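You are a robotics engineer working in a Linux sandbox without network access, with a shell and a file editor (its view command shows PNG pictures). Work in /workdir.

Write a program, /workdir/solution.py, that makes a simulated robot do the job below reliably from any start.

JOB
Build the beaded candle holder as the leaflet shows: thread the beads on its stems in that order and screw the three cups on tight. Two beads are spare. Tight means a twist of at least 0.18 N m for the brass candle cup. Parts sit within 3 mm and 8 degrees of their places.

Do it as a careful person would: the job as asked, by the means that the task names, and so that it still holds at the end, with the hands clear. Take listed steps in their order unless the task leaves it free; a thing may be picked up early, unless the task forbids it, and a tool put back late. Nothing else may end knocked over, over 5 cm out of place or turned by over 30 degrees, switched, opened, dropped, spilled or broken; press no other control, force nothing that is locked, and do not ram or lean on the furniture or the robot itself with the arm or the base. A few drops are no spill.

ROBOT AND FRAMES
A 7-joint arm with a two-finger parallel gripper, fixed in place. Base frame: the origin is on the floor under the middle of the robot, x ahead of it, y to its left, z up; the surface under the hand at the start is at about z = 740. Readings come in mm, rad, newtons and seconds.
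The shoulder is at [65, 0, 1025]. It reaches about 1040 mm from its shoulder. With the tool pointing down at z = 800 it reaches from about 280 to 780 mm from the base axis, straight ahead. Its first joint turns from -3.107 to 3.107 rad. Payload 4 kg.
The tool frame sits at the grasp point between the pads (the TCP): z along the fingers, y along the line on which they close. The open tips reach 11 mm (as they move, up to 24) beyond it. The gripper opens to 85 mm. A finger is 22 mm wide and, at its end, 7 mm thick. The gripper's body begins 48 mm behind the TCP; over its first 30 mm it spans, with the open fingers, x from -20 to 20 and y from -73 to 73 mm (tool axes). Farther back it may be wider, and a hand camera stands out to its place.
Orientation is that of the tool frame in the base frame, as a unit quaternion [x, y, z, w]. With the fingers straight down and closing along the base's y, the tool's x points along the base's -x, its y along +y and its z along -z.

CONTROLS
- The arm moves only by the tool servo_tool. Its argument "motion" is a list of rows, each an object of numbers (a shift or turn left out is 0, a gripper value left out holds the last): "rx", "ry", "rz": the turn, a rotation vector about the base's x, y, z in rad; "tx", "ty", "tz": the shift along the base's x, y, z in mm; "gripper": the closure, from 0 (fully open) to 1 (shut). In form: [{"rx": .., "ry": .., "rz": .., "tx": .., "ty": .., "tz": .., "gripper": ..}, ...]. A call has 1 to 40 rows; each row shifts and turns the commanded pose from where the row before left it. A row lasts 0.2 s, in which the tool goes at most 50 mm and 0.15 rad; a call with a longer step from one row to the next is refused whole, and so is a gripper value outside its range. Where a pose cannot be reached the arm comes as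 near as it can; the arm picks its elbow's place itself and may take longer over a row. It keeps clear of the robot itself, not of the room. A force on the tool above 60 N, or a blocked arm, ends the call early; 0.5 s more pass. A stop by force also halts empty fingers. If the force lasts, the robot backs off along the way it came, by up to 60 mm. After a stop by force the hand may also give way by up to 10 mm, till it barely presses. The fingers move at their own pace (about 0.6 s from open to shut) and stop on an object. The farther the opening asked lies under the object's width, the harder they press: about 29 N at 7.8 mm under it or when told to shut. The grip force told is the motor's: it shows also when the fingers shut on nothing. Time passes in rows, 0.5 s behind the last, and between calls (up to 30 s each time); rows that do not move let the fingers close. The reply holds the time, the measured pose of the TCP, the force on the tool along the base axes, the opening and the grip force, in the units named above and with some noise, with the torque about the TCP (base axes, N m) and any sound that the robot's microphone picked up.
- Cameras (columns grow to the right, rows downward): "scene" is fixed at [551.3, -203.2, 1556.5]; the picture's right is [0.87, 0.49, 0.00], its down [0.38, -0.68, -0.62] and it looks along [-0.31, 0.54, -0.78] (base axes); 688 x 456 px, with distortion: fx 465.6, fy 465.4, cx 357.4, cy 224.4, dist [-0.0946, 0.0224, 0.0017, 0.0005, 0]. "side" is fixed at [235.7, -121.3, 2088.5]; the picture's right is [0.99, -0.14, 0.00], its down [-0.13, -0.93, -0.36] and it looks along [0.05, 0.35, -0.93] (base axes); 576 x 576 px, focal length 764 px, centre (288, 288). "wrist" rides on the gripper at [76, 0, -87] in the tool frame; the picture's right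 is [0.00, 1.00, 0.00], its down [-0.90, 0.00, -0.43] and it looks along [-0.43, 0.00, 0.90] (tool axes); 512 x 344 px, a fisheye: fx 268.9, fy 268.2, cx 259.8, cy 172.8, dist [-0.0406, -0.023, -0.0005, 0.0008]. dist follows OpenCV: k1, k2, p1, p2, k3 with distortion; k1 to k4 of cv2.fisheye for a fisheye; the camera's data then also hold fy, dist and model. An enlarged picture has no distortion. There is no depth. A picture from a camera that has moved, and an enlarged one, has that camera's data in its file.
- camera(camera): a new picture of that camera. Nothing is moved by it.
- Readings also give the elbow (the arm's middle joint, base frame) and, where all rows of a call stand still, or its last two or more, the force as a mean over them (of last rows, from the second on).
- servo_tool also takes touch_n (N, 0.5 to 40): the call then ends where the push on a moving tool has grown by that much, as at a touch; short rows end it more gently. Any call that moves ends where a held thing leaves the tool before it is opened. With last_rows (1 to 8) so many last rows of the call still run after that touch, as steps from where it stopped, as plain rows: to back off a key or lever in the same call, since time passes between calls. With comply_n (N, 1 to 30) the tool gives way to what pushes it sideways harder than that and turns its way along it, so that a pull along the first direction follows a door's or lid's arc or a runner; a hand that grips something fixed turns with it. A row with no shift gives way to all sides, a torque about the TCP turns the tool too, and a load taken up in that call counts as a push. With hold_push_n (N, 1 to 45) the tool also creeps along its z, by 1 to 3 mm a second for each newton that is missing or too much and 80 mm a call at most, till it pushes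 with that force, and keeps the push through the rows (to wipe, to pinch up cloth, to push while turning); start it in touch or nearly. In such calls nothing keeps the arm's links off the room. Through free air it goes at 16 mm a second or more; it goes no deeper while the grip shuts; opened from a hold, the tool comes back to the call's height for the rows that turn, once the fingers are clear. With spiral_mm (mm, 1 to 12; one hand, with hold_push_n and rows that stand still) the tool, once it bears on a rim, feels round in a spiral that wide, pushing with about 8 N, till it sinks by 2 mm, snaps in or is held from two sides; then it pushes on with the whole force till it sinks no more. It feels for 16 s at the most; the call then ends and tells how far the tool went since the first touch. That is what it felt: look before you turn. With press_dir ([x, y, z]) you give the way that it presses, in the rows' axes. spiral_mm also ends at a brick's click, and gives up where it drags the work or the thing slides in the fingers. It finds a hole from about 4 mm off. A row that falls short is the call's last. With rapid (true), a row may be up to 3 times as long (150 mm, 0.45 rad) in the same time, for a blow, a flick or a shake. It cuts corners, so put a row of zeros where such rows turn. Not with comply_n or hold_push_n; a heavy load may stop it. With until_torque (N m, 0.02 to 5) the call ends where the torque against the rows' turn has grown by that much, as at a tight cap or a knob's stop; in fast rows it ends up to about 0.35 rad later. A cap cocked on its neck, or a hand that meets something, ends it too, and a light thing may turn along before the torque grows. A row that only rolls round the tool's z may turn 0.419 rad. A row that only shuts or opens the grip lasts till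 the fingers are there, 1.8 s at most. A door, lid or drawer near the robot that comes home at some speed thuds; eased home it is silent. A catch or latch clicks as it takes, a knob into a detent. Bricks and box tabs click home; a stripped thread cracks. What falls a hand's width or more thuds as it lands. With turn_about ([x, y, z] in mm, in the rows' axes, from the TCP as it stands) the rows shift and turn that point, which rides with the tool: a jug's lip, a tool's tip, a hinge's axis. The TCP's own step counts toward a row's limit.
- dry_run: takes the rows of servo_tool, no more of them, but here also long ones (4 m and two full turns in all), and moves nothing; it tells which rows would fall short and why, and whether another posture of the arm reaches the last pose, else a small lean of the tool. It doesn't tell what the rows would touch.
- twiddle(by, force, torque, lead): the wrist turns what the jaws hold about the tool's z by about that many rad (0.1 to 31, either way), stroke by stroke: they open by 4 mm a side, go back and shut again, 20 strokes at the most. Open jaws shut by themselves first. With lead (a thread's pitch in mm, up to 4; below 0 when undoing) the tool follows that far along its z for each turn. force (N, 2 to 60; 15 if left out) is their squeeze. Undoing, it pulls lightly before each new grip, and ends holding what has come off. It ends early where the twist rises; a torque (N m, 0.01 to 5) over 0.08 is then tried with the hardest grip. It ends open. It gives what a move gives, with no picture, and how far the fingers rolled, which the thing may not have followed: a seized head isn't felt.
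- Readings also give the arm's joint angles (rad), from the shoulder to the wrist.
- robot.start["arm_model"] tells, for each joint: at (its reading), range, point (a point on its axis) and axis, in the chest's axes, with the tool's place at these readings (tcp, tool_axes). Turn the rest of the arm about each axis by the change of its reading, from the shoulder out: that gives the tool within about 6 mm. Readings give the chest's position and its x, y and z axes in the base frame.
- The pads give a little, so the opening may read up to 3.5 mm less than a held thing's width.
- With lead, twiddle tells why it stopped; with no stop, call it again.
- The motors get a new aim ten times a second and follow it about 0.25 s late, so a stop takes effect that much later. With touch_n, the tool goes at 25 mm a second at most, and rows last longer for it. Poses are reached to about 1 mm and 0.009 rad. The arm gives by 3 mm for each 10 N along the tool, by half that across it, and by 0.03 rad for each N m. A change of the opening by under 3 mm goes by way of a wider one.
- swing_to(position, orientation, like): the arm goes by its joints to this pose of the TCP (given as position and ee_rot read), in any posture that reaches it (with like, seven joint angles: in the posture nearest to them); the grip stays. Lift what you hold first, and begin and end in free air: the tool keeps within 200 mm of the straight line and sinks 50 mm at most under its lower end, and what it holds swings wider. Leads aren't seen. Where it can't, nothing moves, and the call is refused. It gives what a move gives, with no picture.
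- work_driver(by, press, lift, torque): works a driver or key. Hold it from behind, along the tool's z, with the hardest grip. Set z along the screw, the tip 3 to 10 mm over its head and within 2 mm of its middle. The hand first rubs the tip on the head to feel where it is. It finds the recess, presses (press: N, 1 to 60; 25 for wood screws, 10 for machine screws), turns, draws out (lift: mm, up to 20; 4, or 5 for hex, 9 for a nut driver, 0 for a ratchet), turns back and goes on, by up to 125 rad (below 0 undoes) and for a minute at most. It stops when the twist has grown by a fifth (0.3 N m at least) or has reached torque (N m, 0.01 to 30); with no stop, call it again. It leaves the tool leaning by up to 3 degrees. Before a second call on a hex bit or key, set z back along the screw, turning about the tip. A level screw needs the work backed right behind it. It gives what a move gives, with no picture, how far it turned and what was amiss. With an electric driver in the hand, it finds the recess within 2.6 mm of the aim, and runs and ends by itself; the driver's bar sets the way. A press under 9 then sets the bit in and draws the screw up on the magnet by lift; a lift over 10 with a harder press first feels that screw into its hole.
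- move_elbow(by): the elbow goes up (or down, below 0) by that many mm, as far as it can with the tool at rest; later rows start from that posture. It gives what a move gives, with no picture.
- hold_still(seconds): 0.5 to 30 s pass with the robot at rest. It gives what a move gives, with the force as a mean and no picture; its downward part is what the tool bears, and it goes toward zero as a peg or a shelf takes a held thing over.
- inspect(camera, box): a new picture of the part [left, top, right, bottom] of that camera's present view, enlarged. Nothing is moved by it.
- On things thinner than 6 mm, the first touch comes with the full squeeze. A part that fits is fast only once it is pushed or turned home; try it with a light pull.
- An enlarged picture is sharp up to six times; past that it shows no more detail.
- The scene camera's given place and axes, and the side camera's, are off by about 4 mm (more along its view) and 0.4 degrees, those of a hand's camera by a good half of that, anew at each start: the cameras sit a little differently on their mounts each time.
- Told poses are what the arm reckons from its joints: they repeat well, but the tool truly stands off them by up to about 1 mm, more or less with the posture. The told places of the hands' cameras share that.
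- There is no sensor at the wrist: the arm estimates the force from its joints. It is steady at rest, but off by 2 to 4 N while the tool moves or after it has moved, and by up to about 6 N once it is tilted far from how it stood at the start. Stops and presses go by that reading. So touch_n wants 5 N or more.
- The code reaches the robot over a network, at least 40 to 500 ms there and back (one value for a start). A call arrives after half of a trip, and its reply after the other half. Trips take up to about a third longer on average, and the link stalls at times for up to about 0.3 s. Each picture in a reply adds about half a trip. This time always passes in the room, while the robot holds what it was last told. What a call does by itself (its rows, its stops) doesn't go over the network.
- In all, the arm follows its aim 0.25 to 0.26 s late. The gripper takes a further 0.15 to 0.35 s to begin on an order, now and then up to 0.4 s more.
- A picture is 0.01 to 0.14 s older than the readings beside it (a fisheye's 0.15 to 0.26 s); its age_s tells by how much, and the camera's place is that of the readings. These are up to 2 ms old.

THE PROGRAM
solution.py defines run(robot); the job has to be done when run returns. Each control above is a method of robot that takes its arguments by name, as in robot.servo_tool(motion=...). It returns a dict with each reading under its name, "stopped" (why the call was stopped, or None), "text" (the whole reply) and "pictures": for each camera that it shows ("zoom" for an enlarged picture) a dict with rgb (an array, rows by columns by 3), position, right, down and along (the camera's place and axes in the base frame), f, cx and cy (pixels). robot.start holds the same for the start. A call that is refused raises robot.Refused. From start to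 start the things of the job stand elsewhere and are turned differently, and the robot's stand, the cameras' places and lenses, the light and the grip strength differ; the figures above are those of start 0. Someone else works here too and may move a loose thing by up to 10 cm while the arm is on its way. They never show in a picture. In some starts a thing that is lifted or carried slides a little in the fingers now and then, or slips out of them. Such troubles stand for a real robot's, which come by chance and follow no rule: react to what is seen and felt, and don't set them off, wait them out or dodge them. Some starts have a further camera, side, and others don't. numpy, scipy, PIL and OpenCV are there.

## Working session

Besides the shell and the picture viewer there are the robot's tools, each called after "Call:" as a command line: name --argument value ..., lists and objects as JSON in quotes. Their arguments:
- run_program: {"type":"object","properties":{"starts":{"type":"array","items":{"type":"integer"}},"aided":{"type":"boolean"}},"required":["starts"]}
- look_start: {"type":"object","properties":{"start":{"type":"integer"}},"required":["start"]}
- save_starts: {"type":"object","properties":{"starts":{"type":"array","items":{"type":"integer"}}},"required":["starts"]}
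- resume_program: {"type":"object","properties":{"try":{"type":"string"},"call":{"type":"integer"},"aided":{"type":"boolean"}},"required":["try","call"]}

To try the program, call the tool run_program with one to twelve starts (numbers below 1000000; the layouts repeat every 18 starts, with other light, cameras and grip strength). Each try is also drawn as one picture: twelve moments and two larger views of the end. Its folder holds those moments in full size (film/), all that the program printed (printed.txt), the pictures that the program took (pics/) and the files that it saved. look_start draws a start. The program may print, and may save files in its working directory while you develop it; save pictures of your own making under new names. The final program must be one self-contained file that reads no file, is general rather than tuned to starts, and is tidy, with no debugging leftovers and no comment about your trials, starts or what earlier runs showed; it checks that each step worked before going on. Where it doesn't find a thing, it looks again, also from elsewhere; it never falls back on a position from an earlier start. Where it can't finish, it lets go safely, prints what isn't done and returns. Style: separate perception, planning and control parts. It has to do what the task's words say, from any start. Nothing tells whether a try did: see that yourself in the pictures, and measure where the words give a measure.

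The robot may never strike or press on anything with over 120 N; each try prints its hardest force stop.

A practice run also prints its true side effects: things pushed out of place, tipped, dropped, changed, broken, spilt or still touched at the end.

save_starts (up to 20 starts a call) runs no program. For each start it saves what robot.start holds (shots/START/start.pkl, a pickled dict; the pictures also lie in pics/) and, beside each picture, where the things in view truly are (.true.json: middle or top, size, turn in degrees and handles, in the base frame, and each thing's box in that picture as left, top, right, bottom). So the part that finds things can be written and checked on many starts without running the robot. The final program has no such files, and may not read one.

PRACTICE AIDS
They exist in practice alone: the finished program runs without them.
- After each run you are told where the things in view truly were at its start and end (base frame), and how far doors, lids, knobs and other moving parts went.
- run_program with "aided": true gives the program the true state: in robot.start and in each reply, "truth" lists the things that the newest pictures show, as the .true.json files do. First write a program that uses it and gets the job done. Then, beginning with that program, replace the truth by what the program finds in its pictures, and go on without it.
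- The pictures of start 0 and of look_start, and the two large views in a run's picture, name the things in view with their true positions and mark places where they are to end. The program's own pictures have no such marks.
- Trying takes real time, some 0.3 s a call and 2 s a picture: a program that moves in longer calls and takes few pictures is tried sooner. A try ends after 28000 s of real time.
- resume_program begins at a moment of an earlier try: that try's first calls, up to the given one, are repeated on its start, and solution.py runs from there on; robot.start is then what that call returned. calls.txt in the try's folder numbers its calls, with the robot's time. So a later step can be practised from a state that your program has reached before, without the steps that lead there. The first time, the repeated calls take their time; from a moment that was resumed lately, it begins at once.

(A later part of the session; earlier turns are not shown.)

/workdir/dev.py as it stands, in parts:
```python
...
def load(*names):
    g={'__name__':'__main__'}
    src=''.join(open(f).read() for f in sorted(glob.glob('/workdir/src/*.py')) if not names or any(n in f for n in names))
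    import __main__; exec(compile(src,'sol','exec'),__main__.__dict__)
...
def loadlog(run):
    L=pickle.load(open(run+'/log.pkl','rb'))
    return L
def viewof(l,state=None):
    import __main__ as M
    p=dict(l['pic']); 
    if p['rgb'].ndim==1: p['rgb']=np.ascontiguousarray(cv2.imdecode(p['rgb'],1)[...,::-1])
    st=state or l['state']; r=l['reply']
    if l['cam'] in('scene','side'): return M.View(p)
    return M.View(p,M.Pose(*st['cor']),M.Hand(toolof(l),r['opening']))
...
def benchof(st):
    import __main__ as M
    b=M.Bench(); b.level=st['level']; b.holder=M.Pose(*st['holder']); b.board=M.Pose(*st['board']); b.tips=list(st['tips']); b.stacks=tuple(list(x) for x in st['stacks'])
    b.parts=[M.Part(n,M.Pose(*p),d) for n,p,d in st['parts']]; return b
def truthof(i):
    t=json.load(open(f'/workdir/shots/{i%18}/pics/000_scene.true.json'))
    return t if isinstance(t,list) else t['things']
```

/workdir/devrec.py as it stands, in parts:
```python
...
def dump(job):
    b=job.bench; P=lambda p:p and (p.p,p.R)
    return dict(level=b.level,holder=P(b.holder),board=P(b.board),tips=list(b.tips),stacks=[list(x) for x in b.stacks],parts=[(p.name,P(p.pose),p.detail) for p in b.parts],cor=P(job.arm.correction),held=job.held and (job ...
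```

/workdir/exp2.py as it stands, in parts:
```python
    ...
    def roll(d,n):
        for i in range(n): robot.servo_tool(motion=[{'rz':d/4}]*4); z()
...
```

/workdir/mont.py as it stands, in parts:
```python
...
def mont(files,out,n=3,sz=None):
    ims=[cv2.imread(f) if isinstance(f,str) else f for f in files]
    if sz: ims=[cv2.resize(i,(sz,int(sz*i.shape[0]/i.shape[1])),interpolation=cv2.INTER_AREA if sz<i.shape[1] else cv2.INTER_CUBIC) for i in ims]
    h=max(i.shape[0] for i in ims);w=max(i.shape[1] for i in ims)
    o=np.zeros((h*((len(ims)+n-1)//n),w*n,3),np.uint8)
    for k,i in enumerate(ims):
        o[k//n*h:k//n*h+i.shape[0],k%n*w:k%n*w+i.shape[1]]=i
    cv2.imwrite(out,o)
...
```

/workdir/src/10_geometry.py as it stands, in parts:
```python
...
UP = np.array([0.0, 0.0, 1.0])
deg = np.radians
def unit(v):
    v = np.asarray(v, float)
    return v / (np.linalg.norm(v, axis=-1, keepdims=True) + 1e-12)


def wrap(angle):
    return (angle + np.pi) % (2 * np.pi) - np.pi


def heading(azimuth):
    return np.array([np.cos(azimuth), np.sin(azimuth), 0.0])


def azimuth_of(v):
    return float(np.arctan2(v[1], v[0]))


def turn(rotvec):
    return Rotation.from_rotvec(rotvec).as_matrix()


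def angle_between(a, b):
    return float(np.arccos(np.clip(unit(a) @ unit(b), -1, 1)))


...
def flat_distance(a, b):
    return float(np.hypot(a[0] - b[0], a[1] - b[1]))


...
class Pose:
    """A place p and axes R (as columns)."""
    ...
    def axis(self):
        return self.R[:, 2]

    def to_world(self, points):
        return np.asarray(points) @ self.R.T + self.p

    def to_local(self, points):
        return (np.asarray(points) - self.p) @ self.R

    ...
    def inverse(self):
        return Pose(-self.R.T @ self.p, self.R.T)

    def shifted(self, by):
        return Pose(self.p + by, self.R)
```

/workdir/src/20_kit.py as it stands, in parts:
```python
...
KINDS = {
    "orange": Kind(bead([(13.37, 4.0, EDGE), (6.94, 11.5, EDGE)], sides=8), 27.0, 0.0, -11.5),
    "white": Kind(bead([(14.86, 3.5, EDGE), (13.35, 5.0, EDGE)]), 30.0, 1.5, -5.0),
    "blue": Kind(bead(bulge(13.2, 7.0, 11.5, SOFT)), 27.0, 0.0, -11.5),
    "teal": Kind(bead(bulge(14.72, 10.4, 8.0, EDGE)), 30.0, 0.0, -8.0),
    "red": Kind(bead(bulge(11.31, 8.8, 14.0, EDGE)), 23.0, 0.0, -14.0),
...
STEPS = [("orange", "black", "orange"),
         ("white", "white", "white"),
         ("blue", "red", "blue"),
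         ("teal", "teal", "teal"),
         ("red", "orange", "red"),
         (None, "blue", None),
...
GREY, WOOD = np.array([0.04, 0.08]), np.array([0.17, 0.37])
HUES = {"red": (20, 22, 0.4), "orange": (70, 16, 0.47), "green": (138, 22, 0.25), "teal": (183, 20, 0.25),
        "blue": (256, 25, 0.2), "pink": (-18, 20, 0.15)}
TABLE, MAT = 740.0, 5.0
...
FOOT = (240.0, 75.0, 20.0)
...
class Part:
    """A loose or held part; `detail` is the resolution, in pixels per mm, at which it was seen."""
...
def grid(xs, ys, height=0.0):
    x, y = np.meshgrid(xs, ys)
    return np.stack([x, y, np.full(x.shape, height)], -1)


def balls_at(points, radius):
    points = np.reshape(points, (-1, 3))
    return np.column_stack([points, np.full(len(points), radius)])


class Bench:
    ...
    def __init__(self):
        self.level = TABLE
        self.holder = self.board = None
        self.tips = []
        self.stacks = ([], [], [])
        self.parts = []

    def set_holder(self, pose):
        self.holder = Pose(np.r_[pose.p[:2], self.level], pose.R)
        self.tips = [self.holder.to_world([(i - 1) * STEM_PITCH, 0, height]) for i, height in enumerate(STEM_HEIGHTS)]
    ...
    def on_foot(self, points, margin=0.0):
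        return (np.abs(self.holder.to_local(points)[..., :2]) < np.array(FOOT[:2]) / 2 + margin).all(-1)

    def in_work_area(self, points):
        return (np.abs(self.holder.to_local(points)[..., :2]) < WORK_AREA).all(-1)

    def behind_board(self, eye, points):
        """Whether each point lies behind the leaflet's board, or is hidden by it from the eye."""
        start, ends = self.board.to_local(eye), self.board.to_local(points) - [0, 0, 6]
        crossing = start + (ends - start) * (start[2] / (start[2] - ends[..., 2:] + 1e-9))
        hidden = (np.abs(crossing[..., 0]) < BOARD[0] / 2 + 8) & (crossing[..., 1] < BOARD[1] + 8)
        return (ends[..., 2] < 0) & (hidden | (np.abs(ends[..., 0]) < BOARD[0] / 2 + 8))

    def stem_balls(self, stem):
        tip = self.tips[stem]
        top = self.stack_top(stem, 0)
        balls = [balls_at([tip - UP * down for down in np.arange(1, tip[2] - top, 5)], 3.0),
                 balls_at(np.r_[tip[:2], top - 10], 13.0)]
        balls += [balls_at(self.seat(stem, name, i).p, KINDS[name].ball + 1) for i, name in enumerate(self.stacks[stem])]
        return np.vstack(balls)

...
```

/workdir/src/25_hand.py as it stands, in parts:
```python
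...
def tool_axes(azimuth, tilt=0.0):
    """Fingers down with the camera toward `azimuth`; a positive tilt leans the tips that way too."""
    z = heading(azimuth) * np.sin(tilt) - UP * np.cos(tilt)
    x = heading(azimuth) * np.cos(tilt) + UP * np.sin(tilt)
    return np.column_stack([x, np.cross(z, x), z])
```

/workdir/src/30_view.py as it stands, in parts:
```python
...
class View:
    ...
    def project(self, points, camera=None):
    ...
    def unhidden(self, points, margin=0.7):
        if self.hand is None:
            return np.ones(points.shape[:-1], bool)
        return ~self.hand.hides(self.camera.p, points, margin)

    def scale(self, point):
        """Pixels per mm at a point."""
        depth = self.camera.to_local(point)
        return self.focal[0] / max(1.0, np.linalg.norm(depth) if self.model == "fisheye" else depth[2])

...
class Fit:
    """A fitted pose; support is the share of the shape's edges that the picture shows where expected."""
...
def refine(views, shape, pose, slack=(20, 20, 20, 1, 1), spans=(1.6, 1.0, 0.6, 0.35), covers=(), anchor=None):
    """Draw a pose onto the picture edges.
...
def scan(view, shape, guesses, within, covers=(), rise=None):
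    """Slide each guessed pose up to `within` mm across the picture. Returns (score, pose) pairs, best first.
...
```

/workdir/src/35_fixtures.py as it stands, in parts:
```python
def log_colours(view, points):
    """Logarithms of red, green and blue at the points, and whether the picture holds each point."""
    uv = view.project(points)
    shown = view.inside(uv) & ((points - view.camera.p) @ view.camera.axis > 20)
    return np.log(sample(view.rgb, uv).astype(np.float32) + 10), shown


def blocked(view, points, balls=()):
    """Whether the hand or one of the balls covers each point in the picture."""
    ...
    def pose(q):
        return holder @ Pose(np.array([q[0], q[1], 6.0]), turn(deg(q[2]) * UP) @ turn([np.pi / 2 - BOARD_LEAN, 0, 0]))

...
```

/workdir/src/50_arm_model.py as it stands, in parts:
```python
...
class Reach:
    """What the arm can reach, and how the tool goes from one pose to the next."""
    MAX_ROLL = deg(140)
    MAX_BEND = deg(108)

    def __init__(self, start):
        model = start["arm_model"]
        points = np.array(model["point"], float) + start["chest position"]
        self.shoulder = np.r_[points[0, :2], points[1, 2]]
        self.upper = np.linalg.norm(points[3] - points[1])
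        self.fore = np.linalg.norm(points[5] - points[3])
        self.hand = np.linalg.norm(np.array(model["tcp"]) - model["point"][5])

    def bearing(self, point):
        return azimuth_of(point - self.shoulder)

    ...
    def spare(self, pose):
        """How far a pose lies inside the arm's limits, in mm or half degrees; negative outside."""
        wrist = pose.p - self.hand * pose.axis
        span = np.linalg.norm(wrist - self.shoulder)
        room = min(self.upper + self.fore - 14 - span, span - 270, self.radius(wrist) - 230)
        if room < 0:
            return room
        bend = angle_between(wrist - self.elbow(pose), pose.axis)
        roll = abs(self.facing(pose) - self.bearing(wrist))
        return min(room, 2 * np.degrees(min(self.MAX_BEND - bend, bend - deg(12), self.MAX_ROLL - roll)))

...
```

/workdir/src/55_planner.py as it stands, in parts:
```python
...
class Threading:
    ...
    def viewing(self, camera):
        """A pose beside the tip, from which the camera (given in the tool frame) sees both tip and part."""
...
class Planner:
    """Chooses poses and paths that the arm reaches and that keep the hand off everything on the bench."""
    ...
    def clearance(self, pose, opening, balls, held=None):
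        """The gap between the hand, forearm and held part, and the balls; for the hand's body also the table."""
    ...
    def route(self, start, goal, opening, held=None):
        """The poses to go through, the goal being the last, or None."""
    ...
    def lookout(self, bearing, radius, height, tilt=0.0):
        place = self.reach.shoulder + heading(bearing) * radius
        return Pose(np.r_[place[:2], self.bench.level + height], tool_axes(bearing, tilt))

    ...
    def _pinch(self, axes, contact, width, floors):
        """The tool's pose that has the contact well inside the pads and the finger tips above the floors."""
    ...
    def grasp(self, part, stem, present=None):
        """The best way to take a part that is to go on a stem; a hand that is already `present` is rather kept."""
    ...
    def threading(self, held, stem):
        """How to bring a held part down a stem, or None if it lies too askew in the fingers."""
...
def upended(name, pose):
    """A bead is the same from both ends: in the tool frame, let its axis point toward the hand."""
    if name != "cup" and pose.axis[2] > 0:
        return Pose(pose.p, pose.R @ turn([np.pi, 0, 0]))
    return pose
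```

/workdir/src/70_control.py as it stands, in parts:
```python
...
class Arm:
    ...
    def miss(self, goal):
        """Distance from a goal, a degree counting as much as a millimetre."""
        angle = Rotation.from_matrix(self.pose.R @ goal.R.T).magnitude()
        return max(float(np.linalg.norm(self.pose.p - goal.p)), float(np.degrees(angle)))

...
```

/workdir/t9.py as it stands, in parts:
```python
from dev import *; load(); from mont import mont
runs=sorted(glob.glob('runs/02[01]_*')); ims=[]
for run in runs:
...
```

View /workdir/v/a.png

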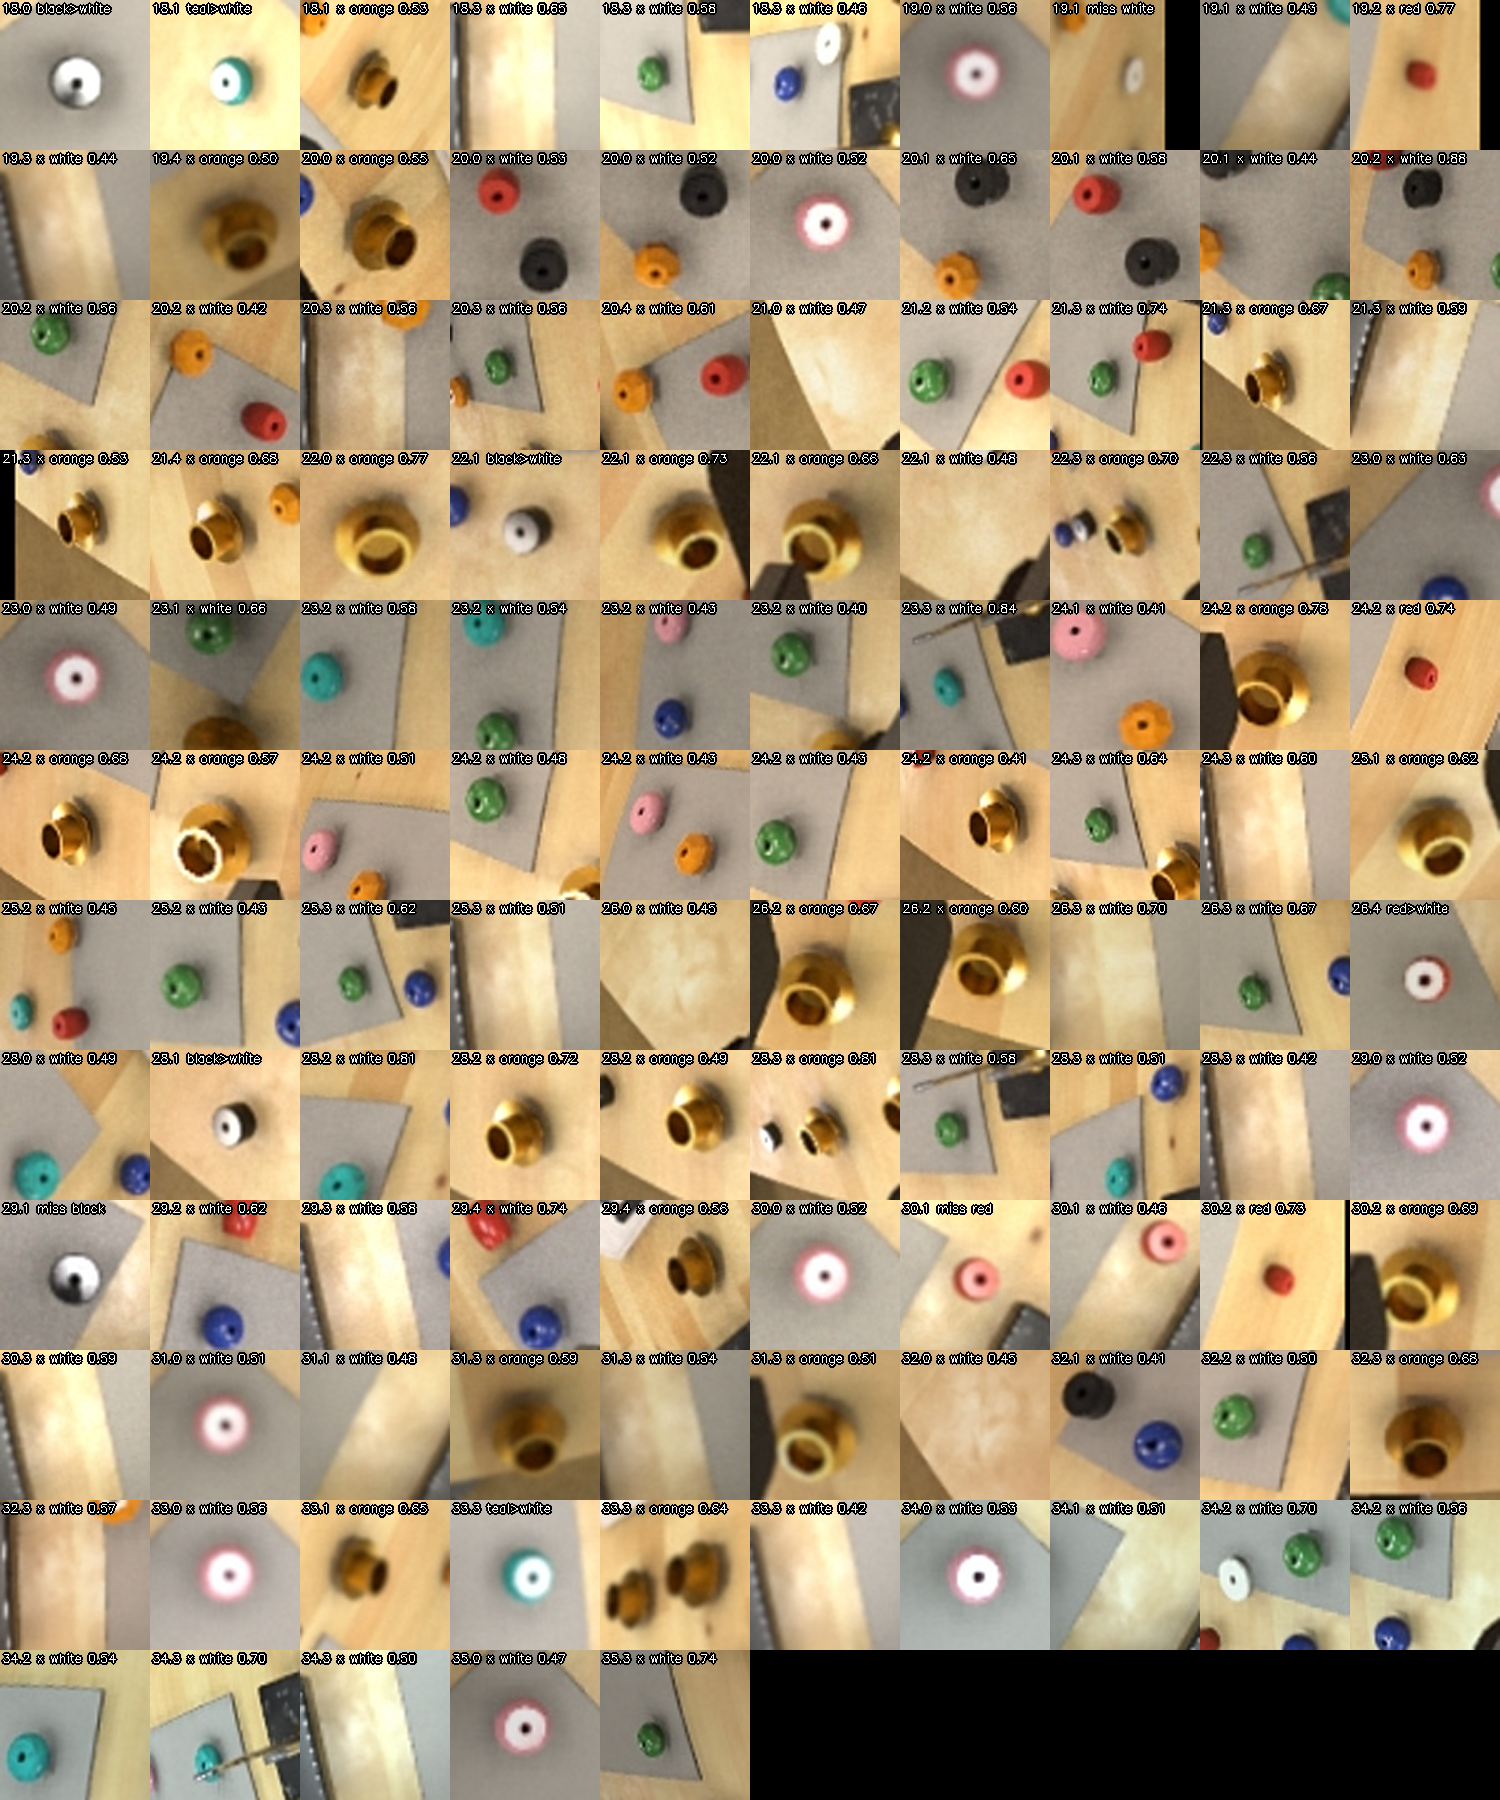

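```bash
cd /workdir && cat > src/40_parts.py <<'E'


def ramp(x, low, high):
    return np.clip((x - low) / (high - low), 0, 1)


def tints(colours, grey):
    """For logarithmic colours: the saturation, and how well each fits each coloured kind of part."""
    chroma = -np.diff(colours, axis=-1) - grey
    hue, saturation = np.degrees(np.arctan2(chroma[..., 1], chroma[..., 0])), np.linalg.norm(chroma, axis=-1)
    return saturation, {name: ramp(np.abs((hue - middle + 180) % 360 - 180), half + 5, half - 5)
                        * ramp(saturation, least, least + 0.15) for name, (middle, half, least) in HUES.items()}


class TopView:
    """A wide picture redrawn as seen from straight above, at the height of the loose parts' middles."""
    STEP, HEIGHT, STEEPEST = 2.0, 12.0, deg(54)

    def __init__(self, view, bench, held=None):
        self.view, self.bench, self.eye = view, bench, view.camera.p
        span = min(460.0, (self.eye[2] - bench.level) * np.tan(self.STEEPEST))
        offsets = np.arange(-span, span, self.STEP)
        self.cells = grid(self.eye[0] + offsets, self.eye[1] + offsets, bench.level + self.HEIGHT)
        colours, shown = log_colours(view, self.cells)
        balls = np.vstack([bench.stem_balls(stem) + [0, 0, 0, 1.5] for stem in range(3)])
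        if held:
            balls = np.vstack([balls, balls_at(view.hand.pose.to_world(held.pose.p), held.kind.ball + 6)])
        self.valid = (shown & ~blocked(view, self.cells, balls) & ~bench.behind_board(self.eye, self.cells)
                      & (unit(self.eye - self.cells)[..., 2] > np.cos(self.STEEPEST)) & bench.in_work_area(self.cells))
        foot = bench.on_foot(self.at_height(self.cells, FOOT[2]), 3) | bench.on_foot(self.at_height(self.cells, 0), 3)
        chroma = -np.diff(colours, axis=-1)
        self.wood = self.valid & ~foot & (np.linalg.norm(chroma - WOOD, axis=-1) < 0.16)
        wood = np.median(colours[self.wood], axis=0) if self.wood.sum() > 300 else 5.0 - np.r_[0, np.cumsum(WOOD)] + 0.24
        self.grey = GREY - np.diff(wood) - WOOD
        saturation, self.fits = tints(colours, self.grey)
        light = colours.mean(-1) - wood.mean()
        self.fits["black"] = ramp(light, -0.6, -0.9) * ramp(saturation, 0.4, 0.25) * ~foot
        self.fits["pink"] *= ramp(light, -0.5, -0.3)
        self.coloured = np.max(list(self.fits.values()), axis=0)
        self.white = self.standing_out(colours, 11, 20) * self.mean(ramp(saturation, 0.2, 0.12), self.disc(11))[0]

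    def at_height(self, points, height):
        """Where the lines of sight through the points are so high above the table."""
        return self.eye + (points - self.eye) * (self.eye[2] - self.bench.level - height) / np.maximum(self.eye[2] - points[..., 2:], 1)

    def disc(self, outer, inner=-1.0):
        reach = int(outer / self.STEP)
        radius = np.hypot(*np.mgrid[-reach:reach + 1, -reach:reach + 1]) * self.STEP
        return ((radius <= outer) & (radius > inner)).astype(np.float32)

    def mean(self, layer, kernel):
        """The mean of a layer over the valid cells under a kernel, and the share of them that is valid."""
        total, share = (cv2.filter2D(image.astype(np.float32), -1, kernel / kernel.sum(), borderType=cv2.BORDER_CONSTANT)
                        for image in (layer * self.valid, self.valid))
        return total / np.maximum(share, 1e-3), share

    def standing_out(self, colours, inner, outer):
        """How clearly each cell is the middle of a disc that is bluer and brighter than its surroundings all round."""
        blue, light = (cv2.GaussianBlur(layer, (0, 0), 0.7) for layer in (colours[..., 2], colours.mean(-1)))
        steps = []
        for angle in np.arange(12) * np.pi / 6:
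            near, far = (np.round(heading(angle)[:2] * radius / self.STEP).astype(int) for radius in (inner, outer))
            bluer, brighter = (np.roll(layer, near, (0, 1)) - np.roll(layer, far, (0, 1)) for layer in (blue, light))
            steps.append(ramp(bluer, 0.08, 0.22) * ramp(brighter, 0.02, 0.1))
        return np.mean(steps, axis=0) ** 2

    def at(self, layer, point):
        """The value of a layer where the picture shows a point."""
        column, row = np.round((self.at_height(point, self.HEIGHT) - self.cells[0, 0])[:2] / self.STEP).astype(int)
        return layer[row, column] if 0 <= min(row, column) and max(row, column) < len(layer) else 0

    def is_vacant(self, part):
        """Whether the part's place is in plain sight and holds nothing coloured or white."""
        coloured, share = self.mean(self.coloured, self.disc(part.kind.shape.radius + 2))
        white = cv2.dilate(self.white.astype(np.float32), self.disc(8).astype(np.uint8))
        return self.at(share, part.pose.p) > 0.97 and self.at(np.maximum(coloured, 0.5 * white), part.pose.p) < 0.17

    def parts(self):
        """The loose parts that the picture shows."""
        peaks = []
        for name, kind in KINDS.items():
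            radius = kind.shape.radius
            layer = self.coloured if name == "white" else self.fits["orange" if name == "cup" else name]
            inner, share = self.mean(layer, self.disc(radius, 3))
            outer, around = self.mean(layer, self.disc(radius + 13, radius + 5))
            score = (self.white - 1.5 * inner if name == "white" else inner - 1.2 * outer) * (share > 0.55) * (around > 0.3)
            tops = (score > 0.42) & (score == cv2.dilate(score, self.disc(10).astype(np.uint8)))
            peaks += [(float(score[at]) + 0.12 * (name == "cup"), name, at, share[at] > 0.92 and around[at] > 0.55)
                      for at in zip(*np.nonzero(tops))]
        taken, found = [], []
        for score, name, at, whole in sorted(peaks, reverse=True):
            shape, cell = KINDS[name].shape, self.cells[at]
            if all(flat_distance(cell, other) > 0.8 * (shape.radius + radius) for other, radius in taken):
                taken.append((cell, shape.radius))
                place = self.at_height(cell, (FOOT[2] if self.bench.on_foot(cell) else 1.5) + shape.height / 2)
                if whole:
                    detail = self.view.scale(place) * unit(self.eye - place)[2] ** 2
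                    found.append(Part(name, Pose(place), detail, {name: score ** 2 * min(detail, 0.7)}))
        return found


def update_parts(bench, top):
    """Merge a top view into the list of loose parts: add new ones, move known ones, drop those that are gone."""
    unseen = list(bench.parts)
    for seen in top.parts():
        known = min(unseen, key=lambda part: flat_distance(part.pose.p, seen.pose.p), default=None)
        away = flat_distance(known.pose.p, seen.pose.p) if known else np.inf
        if away > 0.75 * (seen.kind.shape.radius + (known or seen).kind.shape.radius):
            bench.parts.append(seen)
            continue
        unseen.remove(known)
        for name, vote in seen.votes.items():
            known.votes[name] = known.votes.get(name, 0.0) + vote
        known.name = max(known.votes, key=known.votes.get)
        if known.name == seen.name and (seen.detail > known.detail or away > 3 + 2.5 / seen.detail):
            known.pose, known.detail = seen.pose, seen.detail
    for part in unseen:
        if top.is_vacant(part):
            bench.parts.remove(part)
E
cat > t10.py <<'E'
from dev import *; load(); from mont import mont; from collections import Counter
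runs=sorted(glob.glob('runs/02[01]_*')); ims=[]; sc={}; bad=[]
def crop(v,P,txt):
    u=v.project(P).astype(int); im=cv2.copyMakeBorder(np.ascontiguousarray(v.rgb[...,::-1]),30,30,30,30,0)[u[1]:u[1]+60,u[0]:u[0]+60]
    im=cv2.resize(im,(150,150),interpolation=cv2.INTER_CUBIC); cv2.putText(im,txt,(2,12),0,.4,(0,0,0),3); cv2.putText(im,txt,(2,12),0,.4,(255,255,255),1); return im
t0=time.time(); n=0; errs=[]; fin=[]; maps={}
for run in runs:
    s=int(run.split('start')[1]); L=loadlog(run); T=truthof(s); B=benchof(L[-1]['state']); cor=L[-1]['state']
    for k,l in enumerate([l for l in L if l['cam']=='wrist']):
        v=viewof(l,cor); tv=TopView(v,B); F=tv.parts(); n+=1; update_parts(B,tv)
        for t in T:
            name=t['name'].split()[0]; P=np.array(t['centre'],float)
            m=[f for f in F if flat_distance(f.pose.p,P)<15]
            if m:
                F.remove(m[0]); errs.append(flat_distance(m[0].pose.p,P))
                if m[0].name!=name: ims.append(crop(v,P,f'{s}.{k} {name}>{m[0].name}'))
            elif tv.is_vacant(Part(name,Pose(P))): ims.append(crop(v,P,f'{s}.{k} vacant {name}'))
        for f in F:
            if f.name not in('cup','green','pink'): ims.append(crop(v,f.pose.p,f'{s}.{k} x {f.name} {f.votes[f.name]:.2f}'))
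    F=list(B.parts); miss=[]; maps[s%18]=B
    for t in T:
        name=t['name'].split()[0]; P=np.array(t['centre'],float); m=[f for f in F if flat_distance(f.pose.p,P)<15 and f.name==name]
        if m: F.remove(m[0]); fin.append(flat_distance(m[0].pose.p,P))
        else: miss.append(name)
    print(s,'missing',miss,'extra',dict(Counter(e.name for e in F)),'minvote',round(min(p.votes[p.name] for p in B.parts),2))
pickle.dump(maps,open('maps.pkl','wb'))
print('\n',(time.time()-t0)/n,'s each; err',np.percentile(errs,[50,90,99,100]),np.percentile(fin,[50,90,99,100]))
mont(ims,'v/a.png',10)
E
python3 t10.py
```

```text
18 missing ['white'] extra {'cup': 3, 'green': 1, 'pink': 1, 'white': 1} minvote 0.2
19 missing ['teal'] extra {'cup': 1, 'pink': 1, 'green': 1, 'black': 2, 'white': 1} minvote 0.09
20 missing ['blue'] extra {'cup': 2, 'green': 1, 'pink': 1, 'black': 1, 'white': 1} minvote 0.08
21 missing [] extra {'cup': 3, 'green': 1, 'black': 1, 'pink': 1} minvote 0.1
22 missing [] extra {'cup': 3, 'green': 1, 'pink': 1, 'white': 2} minvote 0.13
23 missing ['red', 'black'] extra {'cup': 3, 'green': 1, 'pink': 1, 'white': 1} minvote 0.3
24 missing [] extra {'cup': 3, 'green': 1, 'pink': 1, 'black': 1} minvote 0.08
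25 missing [] extra {'green': 1, 'cup': 3, 'pink': 1, 'white': 2} minvote 0.22
26 missing ['red'] extra {'cup': 3, 'green': 1, 'pink': 1, 'white': 2} minvote 0.13
27 missing ['red', 'white'] extra {'cup': 3, 'green': 1, 'pink': 1, 'white': 1} minvote 0.11
28 missing [] extra {'cup': 3, 'green': 1, 'pink': 1, 'white': 2} minvote 0.12
29 missing [] extra {'cup': 3, 'green': 1, 'pink': 1, 'white': 1, 'black': 1, 'orange': 1} minvote 0.06
30 missing [] extra {'cup': 3, 'pink': 1, 'green': 1, 'white': 1} minvote 0.12
31 missing [] extra {'cup': 2, 'green': 1, 'pink': 1} minvote 0.24
32 missing ['white'] extra {'cup': 2, 'green': 1, 'pink': 1, 'white': 2} minvote 0.04
33 missing ['blue'] extra {'cup': 3, 'pink': 1, 'green': 1, 'white': 1} minvote 0.29
34 missing ['teal'] extra {'cup': 3, 'green': 1, 'pink': 1, 'white': 2} minvote 0.12
35 missing [] extra {'cup': 3, 'green': 1, 'pink': 1, 'black': 1, 'white': 1} minvote 0.09

 0.8181130335881159 s each; err [ 2.3   4.91  8.38 14.77] [1.87 3.55 5.12 6.82]
```

View /workdir/v/a.png

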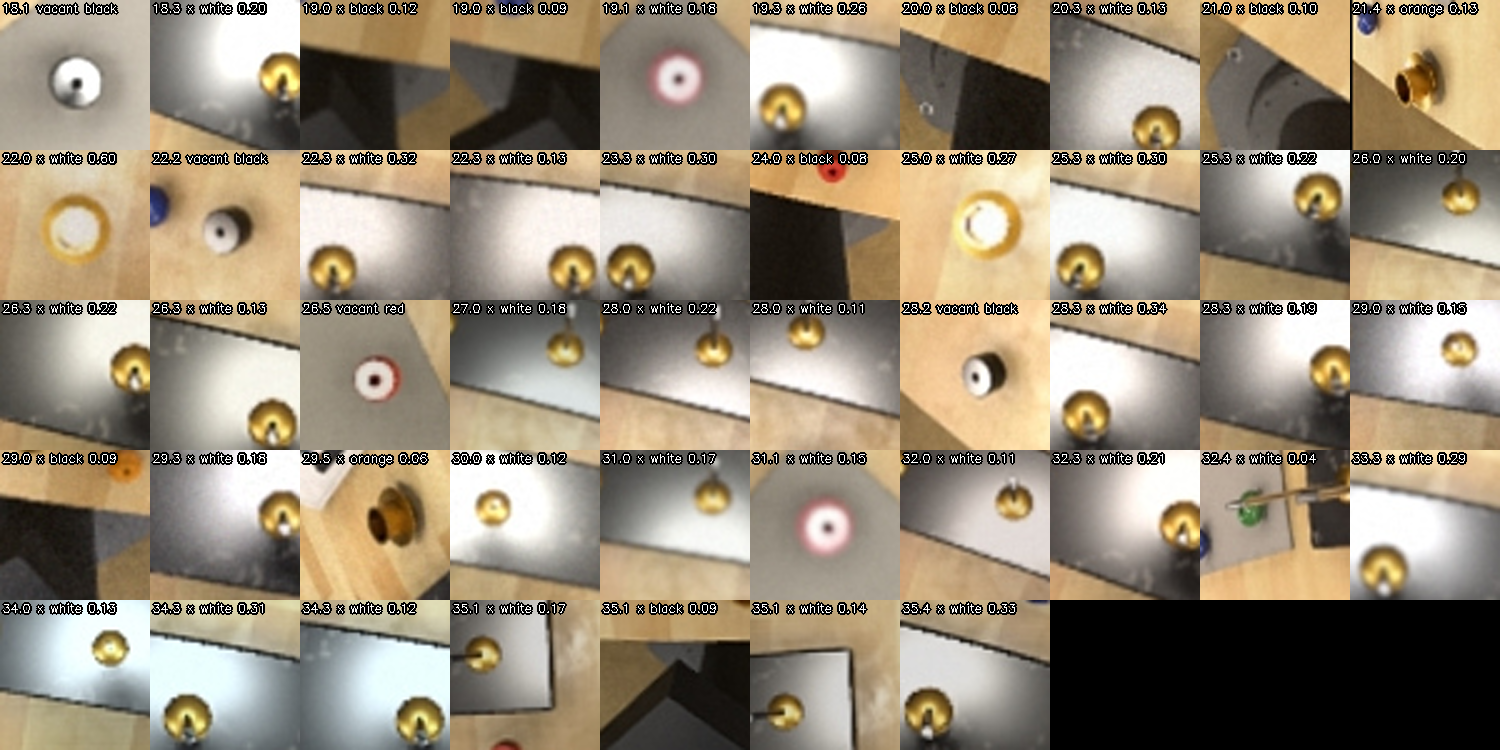

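```bash
cd /workdir && python3 - <<'E'
p='src/40_parts.py'; s=open(p).read()
s=s.replace('''        self.fits["black"] = ramp(light, -0.6, -0.9) * ramp(saturation, 0.4, 0.25) * ~foot
        self.fits["pink"] *= ramp(light, -0.5, -0.3)
        self.coloured = np.max(list(self.fits.values()), axis=0)
        self.white = self.standing_out(colours, 11, 20) * self.mean(ramp(saturation, 0.2, 0.12), self.disc(11))[0]
''','''        self.dark = ramp(light, -0.45, -0.7) * ~foot
        self.fits["black"] = ramp(light, -0.6, -0.9) * ramp(saturation, 0.4, 0.25) * ~foot
        self.fits["pink"] *= ramp(light, -0.5, -0.3)
        self.coloured = np.max(list(self.fits.values()), axis=0)
        pale = ramp(saturation, 0.2, 0.12)
        self.white = self.standing_out(colours, 11, 20, 0.5 * foot) * self.mean(pale, self.disc(11))[0]
        busy, share = self.mean(np.maximum(self.coloured, pale * ramp(light, 0.05, 0.15) * ~foot), self.disc(14))
        self.vacant = (share > 0.97) & (np.maximum(busy, 0.5 * cv2.dilate(self.white, self.disc(8).astype(np.uint8))) < 0.17)
        self.wood &= (light > -0.3) & (self.coloured < 0.3)
''')
s=s.replace('''    def standing_out(self, colours, inner, outer):''','''    def standing_out(self, colours, inner, outer, extra):''')
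s=s.replace('''ramp(bluer, 0.08, 0.22) * ramp(brighter, 0.02, 0.1))
        return np.mean(steps, axis=0) ** 2''','''ramp(bluer - extra, 0.08, 0.22) * ramp(brighter, 0.02, 0.1))
        return np.mean(steps, axis=0, dtype=np.float32) ** 2''')
a=s.index('    def is_vacant'); b=s.index('    def parts(self)')
s=s[:a]+'''    def bare_spots(self):
        """Points of the table with nothing but wood around them."""
        bare = cv2.erode(self.wood.astype(np.uint8), self.disc(30).astype(np.uint8), borderValue=0)
        return list(self.at_height(self.cells[::12, ::12][bare[::12, ::12] > 0], 0.0))

'''+s[b:]
s=s.replace("outer, around = self.mean(layer, self.disc(radius + 13, radius + 5))","outer, around = self.mean(self.dark if name == \"black\" else layer, self.disc(radius + 13, radius + 5))")
s=s.replace("if top.is_vacant(part):","if top.at(top.vacant, part.pose.p):")
s+='''

def colour_match(view, name, pose, grey):
    """Whether the surface of a part at that pose has the part's colour, glare left aside."""
    shape = KINDS[name].shape
    facing = (unit(pose.to_local(view.camera.p) - shape.points) * (shape.left + shape.right)).sum(1) > 0.7
    local = shape.points[facing & (np.hypot(*shape.points.T[:2]) > 6)] * 0.94
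    colours, shown = log_colours(view, pose.to_world(local))
    colours = colours[shown & view.unhidden(pose.to_world(local), 1.5)]
    if len(colours) < 20:
        return False
    saturation, fits = tints(colours, grey)
    light = colours.mean(-1)
    if name == "white":
        return np.mean((saturation < 0.3) & (light > 4.3)) > 0.7
    if name == "black":
        return np.mean(saturation < 0.4) > 0.6 and np.mean(light < 4.4) > 0.2
    own, glare = fits["orange" if name == "cup" else name].mean(), np.mean((saturation < 0.4) & (light > 5))
    return own > max(0.12, 0.45 * (1 - glare))


def spun(shape, pose):
    """The poses that differ from this one by a turn about its axis and look different."""
    turns = np.arange(3) * 2 * np.pi / (3 * shape.sides) if shape.faceted else [0.0]
    return [Pose(pose.p, pose.R @ turn(angle * UP)) for angle in turns]


def fit_part(view, name, guesses, within, grey, rise=None, keep=4):
    """The best fit of a part of the right colour among the guessed poses."""
    shape = KINDS[name].shape
    ranked = scan(view, shape, [pose for guess in guesses for pose in spun(shape, guess)], within, rise=rise)
    fits = [refine([view], shape, pose) for _, pose in ranked[:keep]]
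    return max((fit for fit in fits if fit.share > 0.3 and colour_match(view, name, fit.pose, grey)),
               key=lambda fit: fit.support + 0.15 * fit.hole, default=Fit(guesses[0]))


def examine_loose(view, part, bench):
    """The exact pose of a part that lies on the table, or None if it is not there."""
    shape, eye = part.kind.shape, view.camera.p

    def lowered(pose, floor):
        return Pose(eye + (pose.p - eye) * (eye[2] - floor - shape.reach(pose, -UP)) / (eye[2] - pose.p[2]), pose.R)

    floor = bench.level + (FOOT[2] if bench.on_foot(part.pose.p) else 0.0)
    fit = fit_part(view, part.name, [lowered(pose, floor + 2) for pose in (Pose(part.pose.p), part.pose)], 12, bench.grey, UP, 3)
    if fit.support < 0.75 or fit.hole < 0.5 and not (shape.hollow or shape.faceted):
        leans = (20, 54, 110) if shape.hollow else (20, 50, 70, 90)
        poses = [Pose(part.pose.p, turn(heading(azimuth) * deg(lean)))
                 for lean in leans for azimuth in np.arange(0, 2 * np.pi, np.pi / (4 if lean < 30 else 8))]
        other = fit_part(view, part.name, [lowered(pose, floor + 2) for pose in poses], 12, bench.grey, UP, 8)
        fit = max(fit, other, key=lambda fit: fit.support + 0.15 * fit.hole - 0.03 * (fit is other))
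    height = fit.pose.p[2] - shape.reach(fit.pose, -UP) - floor
    print('   loose',part.name,fit.pose.p,'tilt %.0f sup %.2f hole %.2f share %.2f height %.1f'%(np.degrees(angle_between(fit.pose.axis,UP)),fit.support,fit.hole,fit.share,height))
    if fit.support < 0.42 or not -8 < height < 13:
        return None
    pose = fit.pose if shape.hollow or fit.pose.axis[2] > 0 else Pose(fit.pose.p, fit.pose.R @ turn([np.pi, 0, 0]))
    ring = [np.r_[pose.p[:2], floor] + heading(angle) * (shape.radius + 3) for angle in np.arange(24) * np.pi / 12]
    colours, shown = log_colours(view, np.array(ring))
    on_mat = np.mean(tints(colours, bench.grey)[0] < 0.19) > 0.55 and height > 1 and not bench.on_foot(pose.p)
    leaning = deg(7) < angle_between(pose.axis, UP) < deg(35)
    return lowered(pose, floor + (MAT if on_mat and not leaning else 0.0))


def examine_held(view, part, bench):
    """The fit of the part between the fingers, which may have slid or turned there."""
    tool = view.hand.pose
    fit = fit_part(view, part.name, [tool @ part.pose], 6, bench.grey)
    if fit.support < 0.65 or fit.hole < 0.4 and not (part.kind.shape.hollow or part.kind.shape.faceted):
        poses = [tool @ Pose(part.pose.p, turn([0, angle, 0]) @ part.pose.R) for angle in np.radians(np.arange(-90, 90, 12))]
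        other = fit_part(view, part.name, poses, 12, bench.grey, keep=8)
        fit = max(fit, other, key=lambda fit: fit.support + 0.15 * fit.hole - 0.03 * (fit is other))
    return fit


def examine_stack(view, name, stem, bench, count):
    """How far above its seat a part sits on a stem that holds so many others, or None if it is not on the stem."""
    seat, best = bench.seat(stem, name, count), None
    shape = KINDS[name].shape
    for gap in np.arange(0, bench.tips[stem][2] - seat.p[2] + shape.height / 2, 6):
        fit = fit_part(view, name, [seat.shifted(UP * gap)], 3, bench.grey, keep=2)
        sight = unit(fit.pose.p - view.camera.p)
        off = fit.pose.p - seat.p
        along = -(off[:2] @ sight[:2]) / (sight[:2] @ sight[:2] + 0.3 ** 2)
        off = off + along * sight
        if fit.support > 0.4 and np.hypot(*off[:2]) < 3.5 and (best is None or fit.support > best[0] + 0.05):
            best = fit.support, float(off[2])
            print('   stack',name,off,'along %.1f sup %.2f hole %.2f'%(along,fit.support,fit.hole))
            if abs(off[2]) < 4:
                break
    return best and best[1]
'''
open(p,'w').write(s)
p='src/20_kit.py'; s=open(p).read()
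s=s.replace('''        self.parts = []
''','''        self.parts = []
        self.spots = []
        self.grey = GREY
''')
open(p,'w').write(s)
p='src/50_arm_model.py'; s=open(p).read()
s=s.replace("bend - deg(12)","bend - self.MIN_BEND").replace("    MAX_BEND = deg(108)\n","    MIN_BEND, MAX_BEND = deg(22), deg(108)\n")
open(p,'w').write(s)
E
sed -i 's/tv.is_vacant(Part(name,Pose(P)))/tv.at(tv.vacant,P)/' t10.py; python3 t10.py | tail -3
```

```text
35 missing [] extra {'cup': 3, 'green': 1, 'pink': 1} minvote 0.25

 0.6368909180164337 s each; err [ 2.31  4.92  8.46 14.77] [1.88 3.59 5.36 6.82]
```

View /workdir/v/a.png

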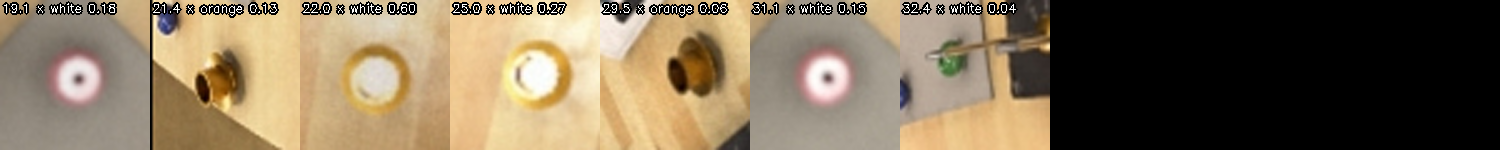

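```bash
cd /workdir && cat > t11.py <<'E'
from dev import *; load()
maps=pickle.load(open('maps.pkl','rb'))
def desc(R,bear): 
    P=Pose(np.zeros(3),R); az=azimuth_of(R[:,1])+np.pi/2
    return 'sw%4.0f t%3.0f'%(np.degrees(wrap(az-bear)),np.degrees(np.arctan2(R[:,2]@heading(az),-R[2,2])))
for s in map(int,sys.argv[1:]):
    st=pickle.load(open(f'shots/{s}/start.pkl','rb')); reach=Reach(st); B=maps[s]; pl=Planner(reach,B,np.array([76,0,-87.]))
    B.parts=[p for p in B.parts if p.name in('cup','green','pink')]
    for t in truthof(s):
        n=t['name'].split()[0]; tilt=deg(t['tilt']); B.parts.append(Part(n,Pose(np.array(t['centre'],float),turn(heading(deg(t['yaw']))*(tilt if tilt<np.pi/2 else np.pi-tilt)))))
    cur=pl.lookout(reach.bearing(B.holder.p),500,250); out=[]; t0=time.time(); tm=0
    for step in STEPS:
        for stem in (0,2,1):
            n=step[stem]
            if not n: continue
            t1=time.time(); c=[(pl.grasp(p,stem),p) for p in B.parts if p.name==n]; tm=max(tm,time.time()-t1)
            ok=[x for x in c if x[0]]
            if not ok: out.append(f'NO GRASP {n} {[reach.radius(p.pose.p) for _,p in c]}'); B.stacks[stem].append(n); continue
            g,p=min(ok,key=lambda x:x[0].cost); r1=pl.route(cur,g.hover,g.opening)
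            B.parts.remove(p); h=Part(n,upended(n,g.pose.inverse()@p.pose)); th=pl.threading(h,stem)
            m=f'{n} r{reach.radius(p.pose.p):.0f} lean{np.degrees(angle_between(p.pose.axis,UP)):.0f} {desc(g.pose.R,reach.bearing(p.pose.p))} c{g.cost:.1f} op+{g.opening-g.width:.0f} way{r1 and len(r1)}'
            r2=None
            if th:
                r2=pl.route(g.pose.shifted(UP*40),th.viewing(pl.camera),g.width,h); cur=th.at(-45)
                m+=f' -> {desc(th.axes,reach.bearing(th.tip))} d{th.depth:.0f} c{th.cost:.1f} way{r2 and len(r2)}'
            else: m+=' -> LAND'
            if g.cost>4.5 or not th or not r1 or not r2: out.append(m)
            B.stacks[stem].append(n)
    print(s,'%.1fs max %.1f'%(time.time()-t0,tm)); [print('    ',o) for o in out]
E
python3 t11.py 0 1 2 3 4 5 6 7 8 > /tmp/a.txt & python3 t11.py 9 10 11 12 13 14 15 16 17 > /tmp/b.txt; wait; cat /tmp/a.txt /tmp/b.txt
```

```text
0 3.8s max 0.4
1 2.8s max 0.2
     NO GRASP cup []
     NO GRASP cup []
2 2.9s max 0.2
     NO GRASP cup []
3 3.6s max 0.3
     blue r915 lean0 sw -15 t 43 c5.1 op+16 way1 -> sw -35 t 43 d31 c0.8 way2
4 3.5s max 0.2
     NO GRASP orange [711.3550449669982]
     NO GRASP blue [728.7008988604309]
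5 4.4s max 0.5
     red r532 lean85 sw -52 t-30 c6.0 op+16 way1 -> sw  29 t 55 d35 c2.5 way3
     cup r633 lean0 sw -60 t -0 c7.1 op+10 way2 -> sw -10 t -0 d10 c0.0 way2
6 3.2s max 0.2
7 3.2s max 0.2
8 3.0s max 0.2
9 3.7s max 0.3
     cup r723 lean0 sw  -0 t 10 c8.1 op+16 way2 -> LAND
10 3.4s max 0.2
11 3.9s max 0.3
     red r611 lean85 sw  28 t 55 c9.7 op+16 way3 -> sw -61 t-40 d34 c4.1 way3
     cup r724 lean0 sw  -0 t 10 c8.1 op+16 way2 -> LAND
12 3.4s max 0.2
     cup r315 lean0 sw   0 t-10 c8.1 op+16 way1 -> LAND
13 2.9s max 0.2
     NO GRASP cup []
14 2.7s max 0.2
     blue r835 lean77 sw -42 t 55 c16.1 op+16 way1 -> LAND
     NO GRASP cup []
15 3.2s max 0.2
     red r375 lean85 sw  16 t-36 c5.1 op+16 way1 -> sw  14 t 49 d36 c1.6 way2
16 3.1s max 0.2
17 4.1s max 0.5
     red r460 lean0 sw -30 t 36 c6.3 op+16 way2 -> sw  39 t 36 d36 c0.8 way3
     cup r341 lean0 sw   0 t-10 c8.1 op+16 way1 -> LAND
```

```bash
cd /workdir && sed -i 's/MIN_BEND, MAX_BEND = deg(22)/MIN_BEND, MAX_BEND = deg(14)/' src/50_arm_model.py && cat > t12.py <<'E'
from dev import *; load()
maps=pickle.load(open('maps.pkl','rb')); s=4
st=pickle.load(open(f'shots/{s}/start.pkl','rb')); reach=Reach(st); B=maps[s]; pl=Planner(reach,B,np.array([76,0,-87.]))
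print(reach.upper,reach.fore,reach.hand,reach.shoulder)
B.parts=[]
for P in [(502,585,751.5),(454,613,751.5),(565,501,751.5)]:
  P=np.array(P); print(P,B.holder.to_local(P),reach.radius(P),np.degrees(reach.bearing(P)-azimuth_of(B.holder.R[:,1])))
  part=Part('blue',Pose(P))
  for tilt in (-20,-10,0,5,10,20,28,36,43,50):
    row=[]
    for sw in range(-165,166,15):
        t,f=pl._pinch(tool_axes(reach.bearing(P)+deg(sw),deg(tilt)),P,27,[(UP*740,UP)])
        sp=min(reach.spare(t),reach.spare(t.shifted(-50*t.axis)))
        row.append('   .' if sp<3 else '%4.0f'%min(pl.clearance(t.shifted(-b*t.axis),37,B.balls()) for b in (0,12,25,50)))
    print('%3d'%tilt,''.join(row))
E
python3 t12.py
```

```text
420.7952590037106 314.39691474313173 309.50027463638867 [  60.     0.  1024.8]
[502.  585.  751.5] [-8.89 99.16 11.49] 733.2046099145858 8.047411147112282
-20    .   .  -3   7  13   .   .   .   .   .   .   .   .   .   .   .   .   .  11  -3  -3   .   .
-10    .   .   6   7   .   .   .   .   .   .   .   .   .   .   .   .   .   .   .  -3  -3   .   .
  0    .   .   .   .   .   .   .   .   .   .   .   .   .   .   .   .   .   .   .   .   .   .   .
  5    .   .   .   .   .   .   .   .  21  19  16  15  16  21  17   .   .   .   .   .   .   .   .
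 10    .   .   .   .   .   .   .  10  17  12   9  11  10   9  18  13   .   .   .   .   .   .   .
 20    .   .   .   .   .   .  16   8  -2  -3  -3  -3  -3   4  -2  13  13   .   .   .   .   .   .
 28    .   .   .   .   .   .  11  -3  -3  -3  -3  -3  -3  -3  -2   7  12   .   .   .   .   .   .
 36    .   .   .   .   .   .  -3  -3  -3  -3   .   .   .  -3  -3   7   9   .   .   .   .   .   .
 43    .   .   .   .   .   .  -3  -3  -3  -3  -3   .  -3  -3  -3  -2   7   .   .   .   .   .   .
 50    .   .   .   .   .   .  -3  -3  -3  -3  -3  -3  -3  -3  -3  -3   3   .   .   .   .   .   .
[454.  613.  751.5] [-62.6   84.9   11.49] 728.7008988604309 12.389982448530725
-20    .   .  -3   9   6   .   .   .   .   .   .   .   .   .   .   .   .   .  -3  -2  -3   .   .
-10    .   .  -3  11   .   .   .   .   .   .   .   .   .   .   .   .   .   .   .  -2  -3   .   .
  0    .   .   .   .   .   .   .   .   .   .   .   .   .   .   .   .   .   .   .   .   .   .   .
  5    .   .   .   .   .   .   .   .  12  15  13  17  19  14   8   .   .   .   .   .   .   .   .
 10    .   .   .   .   .   .   .   9   2   3   1  11  13   2   8  11   .   .   .   .   .   .   .
 20    .   .   .   .   .   .  -3   2  -3  -3  -3  -3  -3  -3  -3   9   6   .   .   .   .   .   .
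 28    .   .   .   .   .   .  -3  -3  -3  -3  -3  -3  -3  -3  -3  -3   6   .   .   .   .   .   .
 36    .   .   .   .   .   .  -3  -3  -3  -3   .   .   .  -3  -3  -3   6   .   .   .   .   .   .
 43    .   .   .   .   .   .  -3  -3  -3  -3  -3   .  -3  -3  -3  -3   4   .   .   .   .   .   .
 50    .   .   .   .   .   .  -3  -3  -3  -3  -3  -3  -3  -3  -3  -3  -0   .   .   .   .   .   .
[565.  501.  751.5] [95.08 84.53 11.49] 711.3550449669982 -0.10733055574687696
-20    .   .  -3   2   8   .   .   .   .   .   .   .   .   .   .   .   .   .   3  -3  -3   .   .
-10    .   .   7   2   8   .   .   .   .   .   .   .   .   .   .   .   .   .   3  -3  -3   .   .
  0    .   .   .   .   .   .   .   .   .   .   .   .   .   .   .   .   .   .   .   .   .   .   .
  5    .   .   .   .   .   .   3  12  14  12  12  12  11  17  14   3   8   .   .   .   .   .   .
 10    .   .   .   .   .   .   3   5   8   9  -0   0   6   7   7   2   8   .   .   .   .   .   .
 20    .   .   .   .   .   .   3  -3  -3  -3  -3  -3  -3  -2  -3   2   8   .   .   .   .   .   .
 28    .   .   .   .   .   .   3  -3  -3  -3  -3   .  -3  -3  -3   2   7   .   .   .   .   .   .
 36    .   .   .   .   .   .  -1  -3  -3  -3   .   .   .  -3  -3   2   5   .   .   .   .   .   .
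 43    .   .   .   .   .   .  -3  -3  -3  -3  -3   .  -3  -3  -3   1   3   .   .   .   .   .   .
 50    .   .   .   .   .   .  -3  -3  -3  -3  -3  -3  -3  -3  -3  -1  -0   .   .   .   .   .   .
```

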